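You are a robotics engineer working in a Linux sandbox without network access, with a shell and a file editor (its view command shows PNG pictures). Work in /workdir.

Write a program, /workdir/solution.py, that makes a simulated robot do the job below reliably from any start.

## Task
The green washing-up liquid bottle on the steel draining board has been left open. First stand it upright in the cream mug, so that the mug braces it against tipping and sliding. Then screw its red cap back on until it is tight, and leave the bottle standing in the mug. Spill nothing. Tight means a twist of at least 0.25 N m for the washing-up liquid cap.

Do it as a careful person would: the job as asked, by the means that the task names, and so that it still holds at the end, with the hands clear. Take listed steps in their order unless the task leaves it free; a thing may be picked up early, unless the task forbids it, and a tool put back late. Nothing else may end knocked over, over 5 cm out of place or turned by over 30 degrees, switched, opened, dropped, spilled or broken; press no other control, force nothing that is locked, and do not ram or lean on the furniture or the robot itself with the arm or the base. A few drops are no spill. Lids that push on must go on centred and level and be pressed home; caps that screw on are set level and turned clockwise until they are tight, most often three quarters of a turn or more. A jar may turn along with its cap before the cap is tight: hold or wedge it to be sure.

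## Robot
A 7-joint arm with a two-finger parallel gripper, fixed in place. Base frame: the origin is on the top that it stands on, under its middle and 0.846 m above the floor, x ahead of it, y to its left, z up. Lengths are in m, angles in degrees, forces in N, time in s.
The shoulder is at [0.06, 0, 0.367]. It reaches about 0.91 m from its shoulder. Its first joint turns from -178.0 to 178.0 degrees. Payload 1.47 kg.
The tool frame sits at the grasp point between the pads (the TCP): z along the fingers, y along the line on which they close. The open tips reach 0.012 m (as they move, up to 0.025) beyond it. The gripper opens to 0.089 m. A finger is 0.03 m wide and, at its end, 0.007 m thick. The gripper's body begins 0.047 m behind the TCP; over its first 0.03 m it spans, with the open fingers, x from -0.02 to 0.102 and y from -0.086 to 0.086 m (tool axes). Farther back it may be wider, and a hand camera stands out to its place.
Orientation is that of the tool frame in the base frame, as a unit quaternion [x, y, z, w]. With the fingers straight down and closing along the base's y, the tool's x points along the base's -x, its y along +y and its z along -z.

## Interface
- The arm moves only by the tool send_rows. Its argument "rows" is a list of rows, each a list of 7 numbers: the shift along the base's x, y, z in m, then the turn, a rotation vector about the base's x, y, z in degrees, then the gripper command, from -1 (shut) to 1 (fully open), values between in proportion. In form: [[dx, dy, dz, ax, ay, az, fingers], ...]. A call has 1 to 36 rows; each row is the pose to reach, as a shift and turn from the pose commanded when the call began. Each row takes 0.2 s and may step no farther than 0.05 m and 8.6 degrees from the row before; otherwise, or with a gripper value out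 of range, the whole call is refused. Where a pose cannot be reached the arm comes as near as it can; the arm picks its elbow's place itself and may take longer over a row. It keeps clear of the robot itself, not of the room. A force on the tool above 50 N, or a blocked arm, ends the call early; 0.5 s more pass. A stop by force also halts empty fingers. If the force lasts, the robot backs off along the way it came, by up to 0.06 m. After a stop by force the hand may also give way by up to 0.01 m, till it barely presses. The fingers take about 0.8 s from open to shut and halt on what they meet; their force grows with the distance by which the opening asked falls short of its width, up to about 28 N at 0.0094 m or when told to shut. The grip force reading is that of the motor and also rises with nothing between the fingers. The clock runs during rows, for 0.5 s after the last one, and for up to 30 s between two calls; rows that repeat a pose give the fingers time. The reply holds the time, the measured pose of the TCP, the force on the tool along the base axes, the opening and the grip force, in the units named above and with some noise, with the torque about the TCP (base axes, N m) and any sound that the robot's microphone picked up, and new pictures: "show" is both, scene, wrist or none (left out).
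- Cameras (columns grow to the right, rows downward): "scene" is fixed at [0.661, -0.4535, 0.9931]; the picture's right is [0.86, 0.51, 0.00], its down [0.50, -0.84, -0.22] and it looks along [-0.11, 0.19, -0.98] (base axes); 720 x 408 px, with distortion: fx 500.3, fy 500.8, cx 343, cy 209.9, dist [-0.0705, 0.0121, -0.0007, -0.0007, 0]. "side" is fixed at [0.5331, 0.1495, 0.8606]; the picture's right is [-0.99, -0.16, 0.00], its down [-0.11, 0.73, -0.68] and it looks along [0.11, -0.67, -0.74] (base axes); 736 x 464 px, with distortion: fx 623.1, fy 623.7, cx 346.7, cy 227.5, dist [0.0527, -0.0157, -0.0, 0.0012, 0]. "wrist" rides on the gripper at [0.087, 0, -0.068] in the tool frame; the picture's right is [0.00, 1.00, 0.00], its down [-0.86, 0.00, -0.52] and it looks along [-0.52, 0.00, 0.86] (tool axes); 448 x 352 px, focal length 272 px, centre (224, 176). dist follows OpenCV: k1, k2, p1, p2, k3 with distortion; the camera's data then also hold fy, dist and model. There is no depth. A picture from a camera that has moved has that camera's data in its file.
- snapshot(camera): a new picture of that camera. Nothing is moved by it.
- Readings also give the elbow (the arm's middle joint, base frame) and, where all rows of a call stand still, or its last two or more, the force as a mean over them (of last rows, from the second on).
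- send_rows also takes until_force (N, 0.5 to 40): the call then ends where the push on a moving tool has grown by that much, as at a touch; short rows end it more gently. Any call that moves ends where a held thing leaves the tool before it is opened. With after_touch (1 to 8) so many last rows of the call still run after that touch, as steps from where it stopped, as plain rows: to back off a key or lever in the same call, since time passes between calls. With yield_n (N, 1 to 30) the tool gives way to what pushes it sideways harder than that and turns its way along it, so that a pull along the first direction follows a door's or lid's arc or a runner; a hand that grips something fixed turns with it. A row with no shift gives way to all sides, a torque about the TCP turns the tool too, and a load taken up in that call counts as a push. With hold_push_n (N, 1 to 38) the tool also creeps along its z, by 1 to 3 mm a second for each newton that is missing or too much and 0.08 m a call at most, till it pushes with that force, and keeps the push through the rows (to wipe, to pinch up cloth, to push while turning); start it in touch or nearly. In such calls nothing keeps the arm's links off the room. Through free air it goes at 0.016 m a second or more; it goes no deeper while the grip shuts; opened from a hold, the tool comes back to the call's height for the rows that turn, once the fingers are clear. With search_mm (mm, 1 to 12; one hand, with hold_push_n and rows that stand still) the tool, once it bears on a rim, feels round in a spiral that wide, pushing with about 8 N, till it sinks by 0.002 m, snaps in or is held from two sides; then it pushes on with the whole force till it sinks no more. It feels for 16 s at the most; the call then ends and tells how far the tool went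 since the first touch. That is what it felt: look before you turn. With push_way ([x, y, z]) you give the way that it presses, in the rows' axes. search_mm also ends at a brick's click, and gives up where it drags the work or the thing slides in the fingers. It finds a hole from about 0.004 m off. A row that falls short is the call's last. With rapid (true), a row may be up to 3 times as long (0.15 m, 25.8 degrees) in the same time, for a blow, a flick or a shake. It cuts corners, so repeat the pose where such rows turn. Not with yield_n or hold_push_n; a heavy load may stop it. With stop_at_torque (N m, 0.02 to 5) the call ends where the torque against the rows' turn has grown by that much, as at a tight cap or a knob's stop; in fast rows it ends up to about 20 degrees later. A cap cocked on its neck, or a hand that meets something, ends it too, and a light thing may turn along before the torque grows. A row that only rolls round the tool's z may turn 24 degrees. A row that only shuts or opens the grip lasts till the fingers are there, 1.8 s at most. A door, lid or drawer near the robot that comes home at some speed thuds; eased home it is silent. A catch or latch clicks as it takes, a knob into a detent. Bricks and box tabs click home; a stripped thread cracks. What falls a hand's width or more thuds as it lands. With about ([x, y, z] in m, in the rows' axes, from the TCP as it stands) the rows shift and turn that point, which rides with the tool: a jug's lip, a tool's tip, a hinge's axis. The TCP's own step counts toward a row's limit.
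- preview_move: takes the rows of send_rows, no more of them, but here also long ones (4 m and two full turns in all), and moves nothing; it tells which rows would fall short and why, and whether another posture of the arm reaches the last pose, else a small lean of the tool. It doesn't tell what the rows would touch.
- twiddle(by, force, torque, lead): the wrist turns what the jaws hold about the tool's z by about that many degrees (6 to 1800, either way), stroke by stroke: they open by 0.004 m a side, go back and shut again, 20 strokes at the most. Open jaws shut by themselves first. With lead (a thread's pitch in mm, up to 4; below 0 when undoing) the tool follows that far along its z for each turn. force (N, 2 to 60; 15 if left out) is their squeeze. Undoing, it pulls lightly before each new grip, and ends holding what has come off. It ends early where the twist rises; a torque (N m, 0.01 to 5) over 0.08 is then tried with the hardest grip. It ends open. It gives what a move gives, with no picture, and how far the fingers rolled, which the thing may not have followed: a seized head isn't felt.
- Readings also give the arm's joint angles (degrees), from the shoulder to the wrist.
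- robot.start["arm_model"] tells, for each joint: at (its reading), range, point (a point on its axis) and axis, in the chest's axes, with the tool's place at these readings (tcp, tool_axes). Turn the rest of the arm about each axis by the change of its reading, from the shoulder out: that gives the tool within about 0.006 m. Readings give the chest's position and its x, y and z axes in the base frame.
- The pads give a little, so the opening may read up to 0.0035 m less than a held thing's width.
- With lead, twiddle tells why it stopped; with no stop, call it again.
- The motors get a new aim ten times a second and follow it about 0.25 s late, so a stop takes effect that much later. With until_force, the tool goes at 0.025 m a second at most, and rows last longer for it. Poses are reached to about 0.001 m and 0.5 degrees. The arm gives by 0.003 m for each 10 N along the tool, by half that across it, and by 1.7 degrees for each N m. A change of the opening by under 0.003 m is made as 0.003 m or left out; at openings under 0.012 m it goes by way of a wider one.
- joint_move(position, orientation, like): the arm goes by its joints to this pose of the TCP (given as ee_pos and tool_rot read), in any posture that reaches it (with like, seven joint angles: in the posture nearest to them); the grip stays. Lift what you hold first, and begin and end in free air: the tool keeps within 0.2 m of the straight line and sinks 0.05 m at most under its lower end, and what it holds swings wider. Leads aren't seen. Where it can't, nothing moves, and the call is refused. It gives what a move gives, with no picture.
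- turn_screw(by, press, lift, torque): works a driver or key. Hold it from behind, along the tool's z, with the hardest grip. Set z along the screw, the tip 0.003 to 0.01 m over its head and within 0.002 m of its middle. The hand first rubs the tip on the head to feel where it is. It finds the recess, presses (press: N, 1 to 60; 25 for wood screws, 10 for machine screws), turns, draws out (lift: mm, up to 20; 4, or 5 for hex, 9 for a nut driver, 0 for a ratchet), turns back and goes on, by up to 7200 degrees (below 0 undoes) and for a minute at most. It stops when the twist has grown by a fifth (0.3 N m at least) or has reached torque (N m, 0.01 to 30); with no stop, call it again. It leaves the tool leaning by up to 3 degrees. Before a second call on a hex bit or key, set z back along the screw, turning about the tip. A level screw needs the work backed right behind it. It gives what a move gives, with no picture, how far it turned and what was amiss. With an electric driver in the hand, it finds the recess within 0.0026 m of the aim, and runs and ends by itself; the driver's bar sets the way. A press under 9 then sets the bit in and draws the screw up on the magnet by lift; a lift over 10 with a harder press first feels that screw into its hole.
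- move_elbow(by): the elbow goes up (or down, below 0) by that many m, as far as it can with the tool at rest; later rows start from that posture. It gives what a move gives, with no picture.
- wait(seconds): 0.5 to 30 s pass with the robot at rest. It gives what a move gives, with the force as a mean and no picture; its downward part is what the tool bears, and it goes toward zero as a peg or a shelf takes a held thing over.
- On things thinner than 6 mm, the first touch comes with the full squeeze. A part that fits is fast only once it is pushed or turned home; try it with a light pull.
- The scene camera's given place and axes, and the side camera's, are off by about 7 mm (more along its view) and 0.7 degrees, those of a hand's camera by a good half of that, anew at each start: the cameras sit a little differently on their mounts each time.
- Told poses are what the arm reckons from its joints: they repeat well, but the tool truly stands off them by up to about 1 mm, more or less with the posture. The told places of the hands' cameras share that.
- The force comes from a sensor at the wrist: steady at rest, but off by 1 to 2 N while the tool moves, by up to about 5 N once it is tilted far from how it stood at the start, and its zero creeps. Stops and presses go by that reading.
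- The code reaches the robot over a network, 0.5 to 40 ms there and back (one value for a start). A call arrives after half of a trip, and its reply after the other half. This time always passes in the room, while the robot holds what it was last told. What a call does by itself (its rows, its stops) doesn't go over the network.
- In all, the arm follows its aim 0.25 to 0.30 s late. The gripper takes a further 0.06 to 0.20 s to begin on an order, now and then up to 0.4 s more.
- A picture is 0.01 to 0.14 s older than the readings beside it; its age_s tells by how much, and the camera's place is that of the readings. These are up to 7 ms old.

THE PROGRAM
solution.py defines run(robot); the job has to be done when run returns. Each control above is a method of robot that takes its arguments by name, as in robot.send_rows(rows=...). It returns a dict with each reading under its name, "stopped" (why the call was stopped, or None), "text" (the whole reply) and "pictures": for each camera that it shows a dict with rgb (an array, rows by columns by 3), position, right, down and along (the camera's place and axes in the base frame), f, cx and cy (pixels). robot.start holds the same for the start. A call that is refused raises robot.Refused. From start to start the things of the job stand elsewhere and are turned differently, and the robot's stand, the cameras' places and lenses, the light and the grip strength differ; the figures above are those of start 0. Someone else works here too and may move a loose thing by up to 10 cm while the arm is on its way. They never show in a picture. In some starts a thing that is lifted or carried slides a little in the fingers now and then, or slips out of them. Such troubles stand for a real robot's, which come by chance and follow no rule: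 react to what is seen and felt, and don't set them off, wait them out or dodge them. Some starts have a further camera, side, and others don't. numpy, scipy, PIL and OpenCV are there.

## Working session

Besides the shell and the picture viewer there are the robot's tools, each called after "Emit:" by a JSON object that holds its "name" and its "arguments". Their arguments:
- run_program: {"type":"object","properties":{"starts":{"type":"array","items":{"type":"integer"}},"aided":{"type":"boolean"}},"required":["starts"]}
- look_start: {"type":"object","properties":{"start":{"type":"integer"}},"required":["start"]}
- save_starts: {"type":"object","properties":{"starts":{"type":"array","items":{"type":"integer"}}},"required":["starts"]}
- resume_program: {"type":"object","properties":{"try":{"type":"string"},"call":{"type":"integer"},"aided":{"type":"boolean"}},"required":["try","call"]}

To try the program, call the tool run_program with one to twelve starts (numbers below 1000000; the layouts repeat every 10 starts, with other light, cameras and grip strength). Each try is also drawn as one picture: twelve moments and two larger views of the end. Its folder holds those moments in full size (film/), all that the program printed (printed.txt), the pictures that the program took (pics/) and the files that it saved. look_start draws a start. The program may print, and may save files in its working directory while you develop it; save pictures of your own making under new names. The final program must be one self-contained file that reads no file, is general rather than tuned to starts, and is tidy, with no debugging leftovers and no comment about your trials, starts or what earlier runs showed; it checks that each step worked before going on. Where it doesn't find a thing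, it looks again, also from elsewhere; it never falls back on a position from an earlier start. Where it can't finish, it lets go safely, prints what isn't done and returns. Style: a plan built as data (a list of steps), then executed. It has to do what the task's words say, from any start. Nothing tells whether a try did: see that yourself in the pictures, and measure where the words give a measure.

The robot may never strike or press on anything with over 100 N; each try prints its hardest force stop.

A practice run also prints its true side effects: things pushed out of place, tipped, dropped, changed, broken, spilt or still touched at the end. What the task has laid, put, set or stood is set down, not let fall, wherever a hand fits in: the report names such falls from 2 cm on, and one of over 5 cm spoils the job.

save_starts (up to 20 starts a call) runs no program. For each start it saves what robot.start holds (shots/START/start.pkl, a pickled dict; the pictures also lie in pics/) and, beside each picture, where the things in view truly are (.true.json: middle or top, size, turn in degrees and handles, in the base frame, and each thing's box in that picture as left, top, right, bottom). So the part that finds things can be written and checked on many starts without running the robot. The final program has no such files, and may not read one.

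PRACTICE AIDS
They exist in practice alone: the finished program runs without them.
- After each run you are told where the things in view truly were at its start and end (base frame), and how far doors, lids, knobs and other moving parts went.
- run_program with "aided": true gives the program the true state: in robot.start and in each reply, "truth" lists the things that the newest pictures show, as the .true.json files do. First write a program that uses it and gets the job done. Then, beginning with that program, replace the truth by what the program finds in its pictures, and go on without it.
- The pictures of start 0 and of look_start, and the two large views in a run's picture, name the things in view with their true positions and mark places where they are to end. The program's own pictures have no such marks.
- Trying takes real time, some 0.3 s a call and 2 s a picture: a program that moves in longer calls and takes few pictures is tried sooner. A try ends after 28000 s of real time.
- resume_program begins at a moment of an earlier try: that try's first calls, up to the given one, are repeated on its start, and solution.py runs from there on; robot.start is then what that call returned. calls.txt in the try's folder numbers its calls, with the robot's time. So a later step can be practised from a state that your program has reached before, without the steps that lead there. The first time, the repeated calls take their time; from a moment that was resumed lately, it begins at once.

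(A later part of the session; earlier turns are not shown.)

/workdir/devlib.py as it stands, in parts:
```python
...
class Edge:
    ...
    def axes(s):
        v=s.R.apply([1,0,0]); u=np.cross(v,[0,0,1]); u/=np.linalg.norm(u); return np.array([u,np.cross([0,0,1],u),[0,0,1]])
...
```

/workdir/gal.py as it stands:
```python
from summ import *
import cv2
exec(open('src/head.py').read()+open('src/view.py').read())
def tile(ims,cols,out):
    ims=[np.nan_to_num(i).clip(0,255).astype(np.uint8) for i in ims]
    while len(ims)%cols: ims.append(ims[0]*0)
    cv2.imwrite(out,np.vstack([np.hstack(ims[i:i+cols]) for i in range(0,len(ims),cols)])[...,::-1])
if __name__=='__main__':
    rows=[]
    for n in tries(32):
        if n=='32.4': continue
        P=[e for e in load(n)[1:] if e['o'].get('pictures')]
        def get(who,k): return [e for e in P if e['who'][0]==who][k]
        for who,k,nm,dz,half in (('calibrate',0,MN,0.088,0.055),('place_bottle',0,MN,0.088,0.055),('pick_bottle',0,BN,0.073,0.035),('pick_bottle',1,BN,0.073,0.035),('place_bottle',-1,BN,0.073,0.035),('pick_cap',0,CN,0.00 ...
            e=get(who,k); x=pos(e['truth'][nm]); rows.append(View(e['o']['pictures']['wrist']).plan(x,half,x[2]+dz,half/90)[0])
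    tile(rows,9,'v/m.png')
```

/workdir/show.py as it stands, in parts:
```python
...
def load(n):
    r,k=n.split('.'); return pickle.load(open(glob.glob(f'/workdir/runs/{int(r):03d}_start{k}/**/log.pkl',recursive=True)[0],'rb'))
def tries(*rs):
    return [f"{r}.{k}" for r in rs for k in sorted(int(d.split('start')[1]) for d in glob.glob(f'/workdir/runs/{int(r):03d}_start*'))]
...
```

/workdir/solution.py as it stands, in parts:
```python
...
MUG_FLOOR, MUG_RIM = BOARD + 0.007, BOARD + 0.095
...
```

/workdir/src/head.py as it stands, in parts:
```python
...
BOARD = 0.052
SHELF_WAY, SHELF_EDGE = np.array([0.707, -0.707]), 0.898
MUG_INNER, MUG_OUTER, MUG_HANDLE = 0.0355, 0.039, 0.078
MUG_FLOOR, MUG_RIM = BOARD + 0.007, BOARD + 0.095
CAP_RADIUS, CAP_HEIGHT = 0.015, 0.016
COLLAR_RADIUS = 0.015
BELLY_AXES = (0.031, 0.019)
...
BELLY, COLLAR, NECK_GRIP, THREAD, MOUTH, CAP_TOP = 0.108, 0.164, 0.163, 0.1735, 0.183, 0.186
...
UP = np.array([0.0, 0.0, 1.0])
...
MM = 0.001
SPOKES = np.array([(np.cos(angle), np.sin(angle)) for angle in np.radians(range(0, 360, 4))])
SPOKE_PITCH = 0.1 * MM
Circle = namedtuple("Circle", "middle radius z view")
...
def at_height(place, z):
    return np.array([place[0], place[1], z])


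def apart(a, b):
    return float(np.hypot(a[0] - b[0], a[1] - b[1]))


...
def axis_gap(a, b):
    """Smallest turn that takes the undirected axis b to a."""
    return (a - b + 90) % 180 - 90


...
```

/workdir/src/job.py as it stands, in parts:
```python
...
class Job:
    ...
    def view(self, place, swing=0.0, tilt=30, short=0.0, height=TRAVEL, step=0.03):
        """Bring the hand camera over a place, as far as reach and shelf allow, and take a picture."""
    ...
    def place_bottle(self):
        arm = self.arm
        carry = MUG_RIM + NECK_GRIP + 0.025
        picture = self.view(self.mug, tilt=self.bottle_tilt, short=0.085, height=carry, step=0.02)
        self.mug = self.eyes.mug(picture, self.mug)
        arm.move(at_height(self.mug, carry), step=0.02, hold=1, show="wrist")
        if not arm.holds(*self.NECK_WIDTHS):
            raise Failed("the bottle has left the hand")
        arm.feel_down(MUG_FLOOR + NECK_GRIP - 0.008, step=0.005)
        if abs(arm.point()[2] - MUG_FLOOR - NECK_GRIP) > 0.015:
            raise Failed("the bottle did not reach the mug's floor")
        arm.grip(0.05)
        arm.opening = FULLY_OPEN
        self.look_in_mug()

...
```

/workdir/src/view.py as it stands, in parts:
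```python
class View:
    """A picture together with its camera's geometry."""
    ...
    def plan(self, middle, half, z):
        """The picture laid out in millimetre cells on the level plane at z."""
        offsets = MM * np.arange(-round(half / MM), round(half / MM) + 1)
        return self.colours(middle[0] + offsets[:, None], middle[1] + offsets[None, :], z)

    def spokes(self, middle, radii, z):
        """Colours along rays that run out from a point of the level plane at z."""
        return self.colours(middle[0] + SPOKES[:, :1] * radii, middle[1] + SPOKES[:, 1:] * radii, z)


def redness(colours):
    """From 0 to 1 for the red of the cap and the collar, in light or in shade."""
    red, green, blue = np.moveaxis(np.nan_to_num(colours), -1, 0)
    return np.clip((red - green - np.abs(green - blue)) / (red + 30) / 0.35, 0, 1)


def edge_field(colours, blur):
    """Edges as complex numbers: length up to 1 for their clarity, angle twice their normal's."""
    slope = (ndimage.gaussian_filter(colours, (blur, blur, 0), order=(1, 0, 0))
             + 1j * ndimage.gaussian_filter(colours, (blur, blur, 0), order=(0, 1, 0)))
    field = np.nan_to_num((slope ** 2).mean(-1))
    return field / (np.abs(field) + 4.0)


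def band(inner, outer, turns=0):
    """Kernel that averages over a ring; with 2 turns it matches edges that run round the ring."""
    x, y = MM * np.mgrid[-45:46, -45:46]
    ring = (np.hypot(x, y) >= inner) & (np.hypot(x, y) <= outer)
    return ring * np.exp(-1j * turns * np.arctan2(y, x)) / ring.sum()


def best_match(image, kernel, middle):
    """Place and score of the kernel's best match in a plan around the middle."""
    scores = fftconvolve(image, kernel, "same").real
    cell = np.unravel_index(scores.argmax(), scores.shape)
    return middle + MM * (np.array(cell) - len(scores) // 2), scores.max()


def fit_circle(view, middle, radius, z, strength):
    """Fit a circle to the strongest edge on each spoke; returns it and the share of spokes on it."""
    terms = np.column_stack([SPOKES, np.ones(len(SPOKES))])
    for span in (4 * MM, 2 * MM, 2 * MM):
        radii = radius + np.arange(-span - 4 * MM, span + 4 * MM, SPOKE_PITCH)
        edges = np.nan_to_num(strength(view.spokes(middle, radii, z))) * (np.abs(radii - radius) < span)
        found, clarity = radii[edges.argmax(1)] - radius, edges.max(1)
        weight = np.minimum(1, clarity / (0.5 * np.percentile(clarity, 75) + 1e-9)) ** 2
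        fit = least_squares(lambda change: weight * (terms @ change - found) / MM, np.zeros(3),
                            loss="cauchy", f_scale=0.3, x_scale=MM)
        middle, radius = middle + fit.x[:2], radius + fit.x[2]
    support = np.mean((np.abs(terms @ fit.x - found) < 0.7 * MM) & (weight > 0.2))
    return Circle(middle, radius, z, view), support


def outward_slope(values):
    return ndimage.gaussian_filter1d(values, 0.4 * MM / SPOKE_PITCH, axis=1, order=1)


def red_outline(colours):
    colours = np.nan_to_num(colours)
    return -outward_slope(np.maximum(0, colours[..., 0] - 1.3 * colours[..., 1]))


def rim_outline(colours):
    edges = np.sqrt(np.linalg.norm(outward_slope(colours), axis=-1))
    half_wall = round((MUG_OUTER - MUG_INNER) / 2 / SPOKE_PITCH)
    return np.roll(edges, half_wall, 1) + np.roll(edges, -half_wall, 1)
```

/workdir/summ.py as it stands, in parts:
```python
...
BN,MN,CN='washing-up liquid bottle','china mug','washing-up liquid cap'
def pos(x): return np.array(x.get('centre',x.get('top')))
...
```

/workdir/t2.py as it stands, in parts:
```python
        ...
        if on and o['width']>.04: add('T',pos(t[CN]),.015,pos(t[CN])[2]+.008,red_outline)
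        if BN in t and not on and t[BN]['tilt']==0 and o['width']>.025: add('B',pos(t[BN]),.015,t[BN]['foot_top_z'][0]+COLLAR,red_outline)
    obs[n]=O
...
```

```bash
cd /workdir && python3 - <<'E'
p='/workdir/src/view.py'; s=open(p).read()
s=s[:s.index("def fit_circle")]
s+='''def outward_slope(values):
    return ndimage.gaussian_filter1d(values, 0.4 * MM / SPOKE_PITCH, axis=1, order=1)


def red_outline(colours):
    colours = np.nan_to_num(colours)
    return -outward_slope(np.maximum(0, colours[..., 0] - 1.3 * colours[..., 1]))


def rim_outline(colours):
    edges = np.sqrt(np.linalg.norm(outward_slope(colours), axis=-1))
    half_wall = round(MUG_WALL / 2 / SPOKE_PITCH)
    return np.roll(edges, half_wall, 1) + np.roll(edges, -half_wall, 1)


def fit_circle(view, middle, radius, z, outline, wall=0.0):
    """Fit a circle to the strongest edge on each spoke.

    Where an upright wall below the circle faces the camera, its foot is the edge that shows.
    """
    terms = np.column_stack([SPOKES, np.ones(len(SPOKES))])
    for span in (3 * MM, 2 * MM, 1.5 * MM):
        radii = radius + np.arange(-span - 4 * MM, span + 4 * MM, SPOKE_PITCH)
        facing = SPOKES @ (view.position[:2] - middle) > radius
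        colours = view.spokes(middle, radii, z - wall * facing[:, None])
        edges = np.nan_to_num(outline(colours)) * (np.abs(radii - radius) < span)
        found, clarity = radii[edges.argmax(1)] - radius, edges.max(1)
        weight = np.minimum(1, clarity / (0.5 * np.percentile(clarity, 75) + 1e-9)) ** 2
        change = MM * least_squares(lambda guess: weight * (terms @ guess - found / MM), np.zeros(3),
                                    loss="cauchy", f_scale=0.3).x
        middle, radius = middle + change[:2], radius + change[2]
    return Circle(middle, radius, z, view)


def placed_by_size(circle, true_radius):
    """Where a circle of known size has to be for it to look as it does."""
    lens = circle.view.position
    return lens + (at_height(circle.middle, circle.z) - lens) * true_radius / circle.radius


def see_mug(view, near, half):
    """The mug's rim, or None."""
    kernel = sum(band(edge - 0.8 * MM, edge + 0.8 * MM, 2) / 2
                 for edge in (MUG_RADIUS - MUG_WALL / 2, MUG_RADIUS + MUG_WALL / 2))
    middle, score = best_match(edge_field(view.plan(near, half + 0.045, MUG_RIM)), kernel, near)
    return fit_circle(view, middle, MUG_RADIUS, MUG_RIM, rim_outline) if score > 0.58 else None


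def see_cap(view, near, half, z=BOARD + CAP_HEIGHT):
    """The cap's top, a red disc at about this height, or None."""
    kernel = band(0, 0.013) - band(0.018, 0.022)
    middle, score = best_match(redness(view.plan(near, half + 0.025, z)), kernel, near)
    return fit_circle(view, middle, CAP_RADIUS, z, red_outline, CAP_HEIGHT) if score > 0.65 else None


def see_collar(view, near, half, z=BOARD + COLLAR):
    """The red ring round the open bottle's neck, or None."""
    kernel = band(0.0125, 0.0155) - band(0, 0.008) - band(0.019, 0.023)
    middle, score = best_match(redness(view.plan(near, half + 0.025, z)), kernel, near)
    return fit_circle(view, middle, COLLAR_RADIUS, z, red_outline) if score > 0.33 else None


def see_heading(view, middle, foot):
    """Azimuth of the long axis of the bottle's oval belly."""
    field = edge_field(view.plan(middle, 0.045, foot + BELLY))
    around = np.radians(np.arange(0, 360, 4))
    long, short = BELLY_AXES
    headings = np.arange(180.0)
    turns = np.exp(1j * np.radians(headings))[:, None]
    oval = long * np.cos(around) + 1j * short * np.sin(around)
    normals = short * np.cos(around) + 1j * long * np.sin(around)
    normals /= np.abs(normals)
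    slant = np.abs((normals * oval.conj()).imag)
    cells = turns * oval / MM + len(field) // 2 * (1 + 1j)
    edges = ndimage.map_coordinates(field, [cells.real, cells.imag], order=1)
    scores = (edges * (turns * normals).conj() ** 2).real @ slant / slant.sum()
    return headings[ndimage.gaussian_filter1d(scores, 4, mode="wrap").argmax()], scores


'''
s=s.replace("def edge_field(colours, blur):","def edge_field(colours):").replace("(blur, blur, 0)","(1, 1, 0)")
open(p,'w').write(s)
p='/workdir/src/head.py'; s=open(p).read()
s=s.replace("MUG_INNER, MUG_OUTER, MUG_HANDLE = 0.0355, 0.039, 0.078","MUG_RADIUS, MUG_WALL, MUG_HANDLE = 0.0378, 0.0035, 0.078").replace("CAP_RADIUS, CAP_HEIGHT = 0.015,","CAP_RADIUS, CAP_HEIGHT = 0.0147,")
open(p,'w').write(s)
E
cat > t3.py <<'E'
from gal import *
np.set_printoptions(precision=1,suppress=True,linewidth=220)
def fit_mount(circles,R):
    local=[c.view.axes@(placed_by_size(c,R)-c.view.position) for c in circles]
    def res(m):
        V=[View(c.view.picture,m*MM) for c in circles]; P=np.array([v.position+l@v.axes for v,l in zip(V,local)])
        return np.r_[(P-at_height(P.mean(0),circles[0].z)).ravel()/(.5*MM),m/[2.5,2.5,8,5,5,6]]
    return least_squares(res,np.zeros(6)).x*MM
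if __name__=='__main__':
 for n in tries(*sys.argv[1:]):
    L=load(n); P=[(i,e) for i,e in enumerate(L) if i and 'wrist' in (e['o'].get('pictures') or {})]
    cs=[see_mug(View(e['o']['pictures']['wrist']),pos(e['truth'][MN])[:2]+.003,.05) for i,e in P if e['who'][0]=='calibrate']
    m=fit_mount(cs,MUG_RADIUS); out={k:[] for k in ('mug','col','head','cap','hand','top')}
    for i,e in P:
        o=e['o']; t=e['truth']; v=View(o['pictures']['wrist'],m); who=e['who']
        def err(c,x): return None if c is None else ((c.middle-x[:2])*1000).round(1).tolist()
        if 'look_in_mug' in who or who[:2] in(['place_bottle','view'],['set_cap','view']): out['mug'].append(err(see_mug(v,pos(t[MN])[:2]+.0033,.1),pos(t[MN])))
        on=CN in t and BN in t and apart(pos(t[CN]),pos(t[BN]))<0.005
        if 'look_in_mug' in who or who[:2] in(['pick_bottle','view'],['set_cap','view']):
            x=pos(t[BN]); foot=t[BN]['foot_top_z'][0]
            c=see_cap(v,x[:2]+.0033,.1,foot+CAP_TOP) if on else see_collar(v,x[:2]+.0033,.1,foot+COLLAR)
            if on: out['top'].append(None if c is None else ((placed_by_size(c,CAP_RADIUS)-pos(t[CN])-.008*UP)*1000).round(1).tolist())
            else: out['col'].append(err(c,x))
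            if c is not None:
                h,sc=see_heading(v,c.middle,foot); far=np.abs(axis_gap(np.arange(180),h))>35
                out['head'].append('%d(%.2f/%.2f)'%(axis_gap(h,t[BN]['yaw']),sc.max(),sc[far].max()))
        if who[0]=='pick_cap' and o['width']>.04: out['cap'].append(err(see_cap(v,pos(t[CN])[:2]+.0033,.1),pos(t[CN])))
        if who[0] in('pick_cap','set_cap') and o['width']<.04:
            x=pos(t[CN])+.008*UP; c=see_cap(v,x[:2]+.0033,.01,x[2])
            out['hand'].append(None if c is None else (err(c,x),((placed_by_size(c,CAP_RADIUS)-x)*1000).round(1).tolist()))
    print(n,m*1000)
    for k,v in out.items(): print('  ',k,str(v).replace(', ',' ').replace("'",''))
E
time python3 t3.py 32
```

```text
32.0 [ 2.3  1.5  6.6  3.1 -1.4  1.3]
   mug [[1.0 -0.3] [0.5 -0.4] [0.7 -0.5] [0.4 -0.4] [0.5 0.6] [0.6 0.7] [0.9 -0.4] [0.7 -0.2] [0.5 -0.6] [0.3 0.2]]
   col [[-0.1 0.3] [0.3 -0.4] [0.4 -0.4]]
   head [0(0.92/0.18) 1(0.81/0.38) 1(0.82/0.34) 0(0.71/0.38) -1(0.72/0.41) 8(0.65/0.45) -3(0.63/0.57) -3(0.63/0.55) -7(0.63/0.44) -2(0.59/0.47)]
   cap [[0.7 0.0] [0.2 0.1] [-0.3 -0.2]]
   hand [([-0.3 0.8] [-4.6 4.1 -16.2]) ([0.4 0.0] [-1.5 0.9 -6.1]) ([2.3 0.4] [3.2 0.6 3.1])]
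   top [[0.1 0.3 -0.7] [0.2 0.2 -0.6] [0.2 -0.4 -1.1] [1.0 -0.4 -0.6] [0.8 -0.2 -0.5] [0.2 -0.4 -0.5] [0.3 0.1 -0.8]]
32.1 [ 0.2 -1.8  8.6 -4.8  0.5  1.2]
   mug [[-1.2 -0.3] [-1.1 0.2] [-1.0 0.3] [-1.1 0.6] [-1.0 0.7] [-1.0 0.3] [-1.1 0.5] [-1.0 0.6] [-0.8 0.7] [-0.7 0.2]]
   col [[-0.8 0.6] [-0.8 0.3] [-0.8 0.5]]
   head [1(0.97/0.20) 0(0.84/0.39) 0(0.83/0.36) 0(0.80/0.41) 0(0.79/0.54) 0(0.78/0.56) 3(0.70/0.61) 3(0.70/0.60) 1(0.72/0.41) -1(0.64/0.49)]
   cap [[-0.7 1.1] [-0.3 1.2] [-0.2 0.3]]
   hand [([-1.3 0.9] [-6.8 5.0 -17.7]) ([-0.6 0.4] [-2.4 0.9 -5.1]) ([2.2 2.0] [4.1 2.9 5.9])]
   top [[-0.6 0.6 -1.1] [-0.4 1.0 -1.0] [-0.4 1.1 -1.1] [-0.3 0.3 -1.1] [-0.3 0.4 -1.3] [-0.4 0.4 -0.5] [-0.1 0.6 -1.3]]
32.2 [-0.9  0.2 -1.3  0.1  1.   0.1]
   mug [[-0.8 -0.3] [-0.9 -1.0] [-1.0 -0.6] [-0.6 0.5] [-0.7 -0.8] [-1.1 -1.0] [-0.8 -0.7] [-0.7 -0.6] [-0.7 -0.9] [0.1 -0.7]]
   col [[-1.2 0.0] [-0.7 -0.6] [-0.8 -0.3]]
   head [1(0.97/0.18) 0(0.81/0.35) 0(0.86/0.40) 2(0.76/0.40) 4(0.73/0.45) 4(0.67/0.48) -4(0.64/0.54) -5(0.71/0.56) 5(0.55/0.43) -2(0.65/0.46)]
   cap [[-0.7 0.4] [-1.6 0.0] [-1.9 0.6]]
   hand [([-1.8 0.8] [-5.9 3.6 -14.1]) ([-1.2 -0.6] [-2.9 -0.1 -5.5]) ([0.9 1.1] [2.1 1.7 4.3])]
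   top [[-0.7 0.5 -0.7] [-0.2 -0.1 -0.9] [-0.4 -0.9 -1.0] [-0.4 0.2 -1.0] [-0.3 0.4 -1.1] [-0.9 -0.2 -0.9] [0.5 -0.3 0.5]]
32.3 [ 0.3 -2.3 -4.6 -1.8  0.1  0.7]
   mug [[-0.1 1.0] [-0.5 0.7] [-0.3 0.6] [-0.3 0.5] [-0.3 0.5] [-0.4 0.6] [-0.6 0.5] [-0.5 0.6] [-0.2 0.6] [-0.8 0.7]]
   col [[-0.3 -0.2] [-0.2 -0.2] [-0.0 -0.0]]
   head [0(0.95/0.17) 0(0.83/0.37) 0(0.82/0.33) 0(0.76/0.37) 0(0.76/0.37) 0(0.79/0.38) -1(0.83/0.43) -1(0.81/0.47) -2(0.75/0.34) -1(0.63/0.37)]
   cap [[0.4 0.6] [-0.6 0.5] [0.0 0.4]]
   hand [([-0.3 0.5] [-1.7 -0.2 -4.8]) ([-1.7 0.1] [-5.7 1.8 -12.5]) ([1.6 1.3] [3.9 2.1 7.7])]
   top [[-0.3 -0.0 -1.1] [-0.6 -0.4 -1.4] [-0.1 0.2 -0.7] [-0.2 -0.3 -1.0] [-0.1 -0.2 -1.1] [0.2 -0.2 -1.2] [-0.8 0.7 -2.2]]
32.4 [-2.5 -1.3  3.3 -1.7  2.7  0.6]
   mug [[0.4 0.9]]
   col [[-0.0 -1.1]]
   head [0(0.97/0.25)]
   cap []
   hand []
   top []
32.5 [-1.7 -0.8  4.9 -3.4  0.5 -0.4]
   mug [[-0.3 0.6] [-0.2 -0.5] [-0.2 -1.3] [-0.1 0.3] [-0.1 -0.9] [-0.4 -0.6] [-0.5 -0.9] [-0.5 -0.6] [-0.2 -0.9] [-0.5 -1.0] [-0.6 -0.6] [-0.0 -0.5] [-0.6 -0.5]]
   col [[-0.1 -1.2] [-1.1 -0.9] [-0.4 -1.2] [-0.2 -1.9] [-0.6 -0.6] [0.5 -1.2] [-0.0 -1.8] [-0.1 -1.9] [-0.0 -1.6] [-0.3 -1.5] [0.3 -2.0] [-0.6 -1.5] [0.6 -1.1] [-0.5 -1.3]]
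   head [1(0.97/0.15) 0(0.96/0.19) 0(0.78/0.33) 1(0.90/0.49) 0(0.77/0.43) -1(0.71/0.43) 1(0.66/0.48) 3(0.60/0.46) 2(0.61/0.46) 3(0.60/0.44) 10(0.53/0.35) 3(0.59/0.43) 7(0.53/0.41) -1(0.56/0.43)]
   cap [[0.4 -0.3] [-0.4 -1.9] [-0.8 -2.3]]
   hand [([-0.3 -1.9] [-1.3 -1.5 -5.8]) ([0.5 -2.0] [-0.5 -1.9 -5.0]) ([1.9 -0.3] [3.2 0.7 8.7])]
   top []
32.6 [-0.9 -0.9  6.2  1.8  2.5  2.8]
   mug [[0.9 0.9] [1.0 0.4] [0.4 0.1] [0.6 0.3] [0.6 0.6] [1.2 0.7] [0.6 0.5] [0.6 0.5] [0.5 0.6] [-0.3 0.7]]
   col [[1.2 -0.1] [0.4 0.6] [-0.1 -0.1]]
   head [1(0.87/0.25) -1(0.85/0.35) -1(0.86/0.38) 0(0.81/0.36) 0(0.81/0.37) -1(0.81/0.45) 0(0.78/0.43) 0(0.76/0.40) 1(0.77/0.36) -1(0.72/0.57)]
   cap [[0.6 0.3] [0.4 1.0] [0.4 0.9]]
   hand [([0.4 0.5] [-0.8 -0.2 -4.1]) ([0.5 -0.3] [-0.7 0.3 -3.6]) ([2.7 1.7] [5.1 2.4 7.9])]
   top [[0.3 0.2 -0.9] [0.1 0.6 -0.3] [1.1 0.5 -1.0] [-0.1 0.1 -1.0] [-0.1 0.1 -1.0] [-0.0 -0.2 -0.8] [-0.3 0.1 -1.1]]
32.7 [ -1.2   1.9 -12.   -1.5   2.7   2.6]
   mug [[-0.5 0.6] [0.1 0.3] None [0.1 0.6] [-0.3 -0.3] [0.2 -0.5] [-0.4 0.5] [-1.0 -2.1] None [0.3 0.5] [0.4 -0.5]]
   col [[0.3 -0.6] [0.3 -0.4] [0.5 -0.5] None]
   head [-1(0.96/0.22) 2(0.66/0.46) -11(0.31/0.30) -12(0.72/0.50) -6(0.59/0.51) 6(0.52/0.28) 7(0.60/0.40) 5(0.56/0.20) -17(0.58/0.44) -11(0.65/0.48)]
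   cap [[0.3 1.0] [0.3 0.1] [0.8 0.1]]
   hand [([0.5 0.2] [1.0 0.6 -4.0]) ([1.0 -0.6] [1.4 -0.8 -2.8]) ([0.8 -0.3] [1.3 -0.2 -3.6])]
   top [[0.2 -0.9 0.3] [-0.3 -0.6 -0.2] [-0.5 -0.6 0.3] [5.1 4.0 -0.0] [-0.4 -1.8 0.1] [-1.3 -5.5 0.1] [1.1 -3.5 0.3]]
32.8 [ 0.3 -0.9 -9.5 -2.8  0.2  1.1]
   mug [[-1.8 -1.0] [-1.7 -0.9] [-1.9 -1.0] [-1.5 -1.1] [-1.8 -0.8] [-1.8 -0.9] [-2.1 -0.2] [-2.1 -0.1] [-1.7 -0.5] [-1.8 -0.4] [-1.5 -0.6]]
   col [[-2.0 -0.4] [-1.9 -0.6] [-2.1 -0.7]]
   head [1(0.96/0.20) 1(0.81/0.34) 0(0.86/0.36) 2(0.76/0.46) 3(0.75/0.58) 3(0.71/0.57) 5(0.67/0.43) 2(0.67/0.48) -1(0.68/0.45) 1(0.74/0.40) -1(0.62/0.44)]
   cap [[-1.3 -0.5] [-2.2 0.2] [-2.6 0.8]]
   hand [([-2.8 0.4] [-8.0 4.1 -19.1]) ([-2.1 -0.5] [-6.1 0.6 -12.7]) ([0.4 -0.8] [0.6 -0.7 0.9])]
   top [[-1.2 -0.4 -1.4] [-1.9 -0.3 -1.8] [-1.3 -0.8 -0.5] [-1.6 -0.5 -2.1] [-1.7 -0.5 -2.1] [-2.0 -1.0 -0.6] [-1.8 -0.7 -1.1] [-1.7 0.1 -1.8]]
32.9 [-4.3 -3.9  5.4  2.6  3.2 -1.5]
   mug [[0.7 1.4] [0.5 0.4] [0.5 0.5] [0.1 0.3] [0.3 0.5] [0.3 0.7] [0.3 0.5] [0.3 0.3] [0.2 0.2] [0.2 0.2] [1.0 0.0]]
   col [[0.4 -0.3] [0.0 -0.5] [0.1 -0.5]]
   head [1(0.97/0.30) 0(0.78/0.30) -1(0.81/0.29) 0(0.72/0.36) 0(0.74/0.40) 0(0.70/0.44) -3(0.68/0.45) 3(0.74/0.59) 2(0.74/0.57) 0(0.70/0.46) -1(0.61/0.37)]
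   cap [[1.1 -0.4] [1.3 -0.7] [1.1 -0.7]]
   hand [([0.5 -1.1] [-1.1 -2.0 -4.6]) ([0.4 -0.8] [-1.3 -0.4 -4.3]) ([3.8 1.6] [7.1 3.4 10.2])]
   top [[-0.1 -0.2 -0.5] [-0.4 -0.6 -0.7] [0.4 -0.7 -0.5] [-0.3 0.2 -0.8] [-0.1 -0.8 -0.2] [-0.1 -0.9 -0.3] [0.2 -0.6 -0.5] [0.2 0.2 -1.3]]
real	0m8.337s
user	0m8.244s
sys	0m0.256s
```

```bash
cd /workdir && cat > g3.py <<'E'
from t3 import *
ims=[]
for n in tries(32):
    if n=='32.4': continue
    L=load(n); P=[(i,e) for i,e in enumerate(L) if i and 'wrist' in (e['o'].get('pictures') or {})]
    cs=[see_mug(View(e['o']['pictures']['wrist']),pos(e['truth'][MN])[:2]+.003,.05) for i,e in P if e['who'][0]=='calibrate']
    m=fit_mount(cs,MUG_RADIUS)
    e=[e for i,e in P if e['who'][0]=='pick_cap'][-1]; v=View(e['o']['pictures']['wrist'],m); x=pos(e['truth'][CN])+.008*UP
    c=see_cap(v,x[:2],.01,x[2]); g=np.arange(-200,200)*.00012
    im=np.nan_to_num(v.colours(x[0]+g[:,None],x[1]+g[None],x[2])); im=(255*(im/255)**.55).astype(np.uint8).copy()
    for a in SPOKES[::2]: 
        q=(c.middle+a*c.radius-x[:2])/.00012+200; cv2.circle(im,(int(q[1]),int(q[0])),1,(0,255,0),-1)
    ims.append(im)
tile(ims,3,'v/a.png')
E
python3 g3.py; python3 summ.py 32
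```

```text
32.0 calls 96 turned 248.0 263.0 mugturn -1.0 btilt 0 off [-3, -10] 
32.1 calls 94 turned 249.0 258.0 mugturn 0.0 btilt 0 off [-2, -10] 17:B slid [1, -1, -2] t0
32.2 calls 96 turned 251.0 264.0 mugturn -5.0 btilt 0 off [-3, -10] 
32.3 calls 95 turned 248.0 266.0 mugturn -8.0 btilt 0 off [-5, -9] 
32.4 calls 18 turned None None mugturn 1.0 btilt 2 off [3, -3] 13:B slid [-1, -4, -1] t3; 15:B slid [4, 0, 1] t4
32.5 calls 129 turned 71.0 None mugturn -1.0 btilt 0 off [-1, 1] 12:B DROPPED from z0.143 to [660, -393, 143] t0; 22:B slid [0, 1, -3] t0
32.6 calls 97 turned 247.0 265.0 mugturn -6.0 btilt 0 off [-3, -3] 
32.7 calls 111 turned 243.0 None mugturn -13.0 btilt 2 off [-2, 2] 38:OOR; 44:OOR; 46:OOR; 48:OOR; 53:screw_ca C moved [-7, -22, 0] t9; 56:screw_ca C moved [26, 7, 0] t0; 62:screw_ca B moved [21, -15, 3] t16; 62:screw_ca C moved [43, -27, -1] t16; 63:screw_ca B moved [-14, 20, -3] t10; 63:screw_ca C moved [-25, 34, 0] t10; 65:screw_ca C moved [17, 12, -6] t20; 66:OOR; 67:screw_ca B moved [-17, -21, 1] t2; 67:screw_ca C moved [-40, -41, 7] t2; 68:OOR; 72:screw_ca C moved [14, -23, 1] t7; 73:screw_ca C moved [-14, -18, -1] t13; 74:OOR; 75:screw_ca B moved [-1, 19, -1] t7; 75:screw_ca C moved [0, 29, 1] t7; 76:screw_ca C moved [14, 18, 0] t0; 76:OOR; 78:OOR; 82:screw_ca C moved [16, -16, 1] t6; 83:screw_ca C moved [-12, -25, 0] t10; 83:OOR; 84:screw_ca C moved [-33, -9, -1] t16; 85:screw_ca B moved [-5, 20, -2] t5; 85:screw_ca C moved [7, 33, 0] t5; 86:screw_ca M moved [-13, 16, 0] t0; 86:OOR; 87:screw_ca C moved [-27, -5, -4] t17; 88:screw_ca B moved [26, 1, 0] t1; 88:screw_ca C moved [44, 17, 4] t1; 95:screw_ca C moved [23, 9, 0] t11; 96:screw_ca B moved [-17, -14, -1] t5; 96:screw_ca C moved [-34, -27, 0] t5; 97:screw_ca C moved [3, 19, 0] t1; 98:OOR; 102:screw_ca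 C moved [9, -16, 1] t4; 105:screw_ca C moved [20, 9, -1] t12; 106:screw_ca B moved [-23, 1, -2] t3; 106:screw_ca C moved [-45, 2, 0] t3; 106:OOR; 108:OOR
32.8 calls 105 turned 250.0 266.0 mugturn -12.0 btilt 0 off [-3, -10] 
32.9 calls 106 turned 326.0 345.0 mugturn -11.0 btilt 0 off [-3, -10] 17:B slid [-1, 1, -4] t1
```

View /workdir/v/a.png

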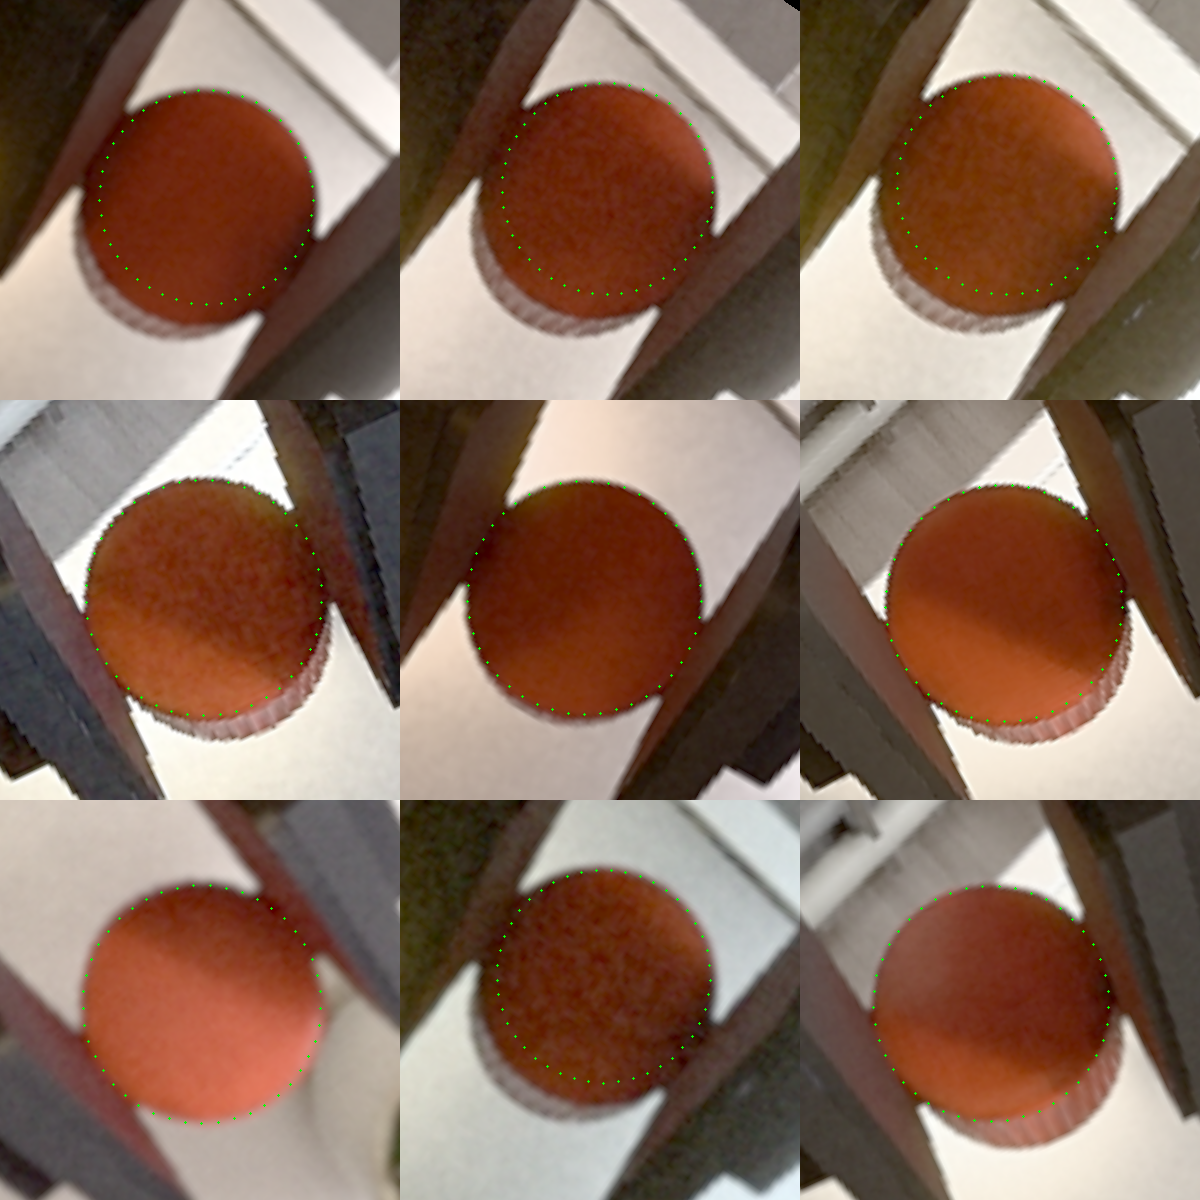

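```bash
cd /workdir && python3 - <<'E'
p='/workdir/src/view.py'; s=open(p).read()
s=s.replace("""    colours = np.nan_to_num(colours)
    return -outward_slope(np.maximum(0, colours[..., 0] - 1.3 * colours[..., 1]))""","""    return outward_slope(1.5 * colours[..., 1] - colours[..., 0])""")
open(p,'w').write(s)
E
python3 t3.py 32 | grep -v "mug\|head"; python3 g3.py
```

```text
32.0 [ 2.3  1.5  6.6  3.1 -1.4  1.3]
   col [[-0.1 0.3] [0.2 -0.3] [0.4 -0.3]]
   cap [[0.7 -0.0] [0.5 0.0] [-0.2 -0.0]]
   hand [([0.8 0.0] [-0.2 0.8 -3.8]) ([0.5 -0.0] [-0.2 0.3 -2.6]) ([2.3 0.2] [3.7 0.6 4.8])]
   top [[0.1 0.3 -0.5] [0.2 0.2 -0.4] [0.1 -0.4 -0.8] [1.0 -0.4 -0.5] [0.8 -0.2 -0.3] [0.2 -0.4 -0.4] [0.3 0.1 -0.5]]
32.1 [ 0.2 -1.8  8.6 -4.8  0.5  1.2]
   col [[-0.9 0.5] [-0.8 0.3] [-0.8 0.6]]
   cap [[-0.7 1.0] [0.3 0.8] [-0.0 0.4]]
   hand [([-0.1 -0.1] [-1.3 0.9 -4.3]) ([-0.4 0.4] [-1.4 0.7 -3.0]) ([2.2 1.7] [5.0 3.1 8.8])]
   top [[-0.6 0.6 -0.8] [-0.4 1.0 -0.8] [-0.4 1.1 -0.7] [-0.4 0.4 -0.2] [-0.2 0.4 -0.7] [-0.4 0.3 0.0] [-0.1 0.7 -0.6]]
32.2 [-0.9  0.2 -1.3  0.1  1.   0.1]
   col [[-1.3 0.1] [-0.8 -0.6] [-0.8 -0.2]]
   cap [[-0.7 0.3] [-1.0 -0.2] [-1.9 0.6]]
   hand [([-0.7 -0.0] [-1.1 0.3 -1.4]) ([-1.0 -0.7] [-1.7 -0.5 -2.1]) ([0.9 1.0] [3.2 2.2 7.9])]
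   top [[-0.8 0.5 -0.0] [-0.2 -0.1 -0.2] [-0.4 -0.9 -0.2] [-0.4 0.2 -0.4] [-0.3 0.4 -0.5] [-0.9 -0.2 0.1] [0.5 -0.2 1.6]]
32.3 [ 0.3 -2.3 -4.6 -1.8  0.1  0.7]
   col [[-0.3 -0.2] [-0.3 -0.1] [-0.0 0.2]]
   cap [[0.4 0.5] [-0.6 0.4] [-0.0 0.3]]
   hand [([-0.3 0.6] [-0.8 0.3 -1.6]) ([-0.5 -0.2] [-0.9 -0.0 -1.4]) ([1.6 0.9] [4.7 2.0 10.6])]
   top [[-0.3 0.0 0.6] [-0.6 -0.4 0.3] [-0.1 0.2 1.2] [-0.1 -0.3 0.6] [-0.1 -0.3 0.4] [0.2 -0.3 0.1] [-0.9 0.7 -0.6]]
32.4 [-2.5 -1.3  3.3 -1.7  2.7  0.6]
   col [[-0.1 -1.0]]
   cap []
   hand []
   top []
32.5 [-1.7 -0.8  4.9 -3.4  0.5 -0.4]
   col [[-0.1 -1.1] [-1.1 -0.9] [-0.4 -1.3] [-0.2 -1.8] [-0.7 -0.6] [0.5 -1.0] [-0.1 -1.7] [-0.1 -1.9] [-0.1 -1.6] [-0.3 -1.5] [0.4 -2.0] [-0.6 -1.4] [0.6 -1.0] [-0.5 -1.3]]
   cap [[0.4 -0.3] [-0.4 -1.8] [-0.8 -2.4]]
   hand [([-0.3 -1.9] [-0.8 -1.7 -3.3]) ([0.6 -1.9] [0.2 -1.9 -2.3]) ([2.1 -0.6] [3.5 0.4 9.1])]
   top []
32.6 [-0.9 -0.9  6.2  1.8  2.5  2.8]
   col [[1.2 -0.1] [0.4 0.7] [-0.2 0.1]]
   cap [[0.6 0.3] [0.3 0.9] [0.4 0.8]]
   hand [([0.4 0.6] [-0.2 0.2 -2.2]) ([0.6 -0.2] [0.1 0.0 -1.6]) ([2.6 1.4] [5.6 2.3 9.5])]
   top [[0.3 0.2 -0.2] [0.0 0.5 0.6] [1.1 0.6 -0.3] [-0.2 0.1 -0.2] [-0.1 0.1 -0.2] [-0.0 -0.2 -0.0] [-0.3 0.1 -0.4]]
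32.7 [ -1.2   1.9 -12.   -1.5   2.7   2.6]
   col [[0.2 -0.6] [0.3 -0.3] [0.5 -0.4] None]
   cap [[0.3 0.9] [0.3 0.2] [0.7 0.2]]
   hand [([0.3 0.3] [0.6 0.5 -2.2]) ([0.9 -0.6] [1.0 -0.7 -1.0]) ([1.0 -0.2] [1.6 -0.0 -3.9])]
   top [[0.1 -1.0 0.7] [-0.3 -0.6 0.4] [-0.5 -0.6 0.5] [5.1 4.0 0.6] [-0.4 -1.8 0.4] [-1.2 -5.6 0.1] [1.0 -3.5 0.1]]
32.8 [ 0.3 -0.9 -9.5 -2.8  0.2  1.1]
   col [[-2.1 -0.3] [-2.0 -0.5] [-2.1 -0.6]]
   cap [[-1.3 -0.5] [-1.8 0.0] [-2.5 1.0]]
   hand [([-1.8 -0.4] [-2.6 0.3 -3.3]) ([-1.4 -0.7] [-2.4 -0.5 -3.2]) ([0.1 -1.0] [1.9 -0.2 6.1])]
   top [[-1.2 -0.3 -0.0] [-1.9 -0.3 -0.6] [-1.3 -0.8 0.1] [-1.6 -0.5 -0.1] [-1.6 -0.5 -0.1] [-2.0 -1.0 0.9] [-1.8 -0.7 0.6] [-1.7 0.2 0.7]]
32.9 [-4.3 -3.9  5.4  2.6  3.2 -1.5]
   col [[0.3 -0.3] [-0.0 -0.5] [0.1 -0.5]]
   cap [[1.1 -0.4] [1.3 -0.9] [1.0 -0.8]]
   hand [([0.5 -0.9] [-0.1 -1.3 -1.8]) ([0.6 -0.8] [-0.1 -0.6 -1.7]) ([4.0 1.2] [8.5 3.6 13.7])]
   top [[-0.1 -0.2 -0.0] [-0.4 -0.6 -0.3] [0.4 -0.7 -0.0] [-0.3 0.3 -0.1] [-0.1 -0.8 0.5] [-0.1 -0.9 0.2] [0.2 -0.6 0.1] [0.1 0.3 -0.2]]
```

```bash
cd /workdir && cat > g4.py <<'E'
from t3 import *
ims=[]
for n in tries(32):
    if n in('32.4','32.5'): continue
    L=load(n); P=[(i,e) for i,e in enumerate(L) if i and 'wrist' in (e['o'].get('pictures') or {})]
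    cs=[see_mug(View(e['o']['pictures']['wrist']),pos(e['truth'][MN])[:2]+.003,.05) for i,e in P if e['who'][0]=='calibrate']
    m=fit_mount(cs,MUG_RADIUS)
    E=[e for i,e in P if 'look_in_mug' in e['who']]
    for e in (E[1],E[3],E[4],E[-1]):
        v=View(e['o']['pictures']['wrist'],m); x=pos(e['truth'][BN]); g=np.arange(-90,90)*.0005
        im=np.nan_to_num(v.colours(x[0]+g[:,None],x[1]+g[None],MUG_FLOOR+BELLY)); ims.append(im)
        b=ndimage.gaussian_filter(im,(1.5,1.5,0)); ch=np.log((b[...,2]+10)/(b[...,0]+10)); ims.append(np.dstack([200+ch*300]*3))
tile(ims,8,'v/a.png')
E
python3 g4.py
```

```text
(no output)
```

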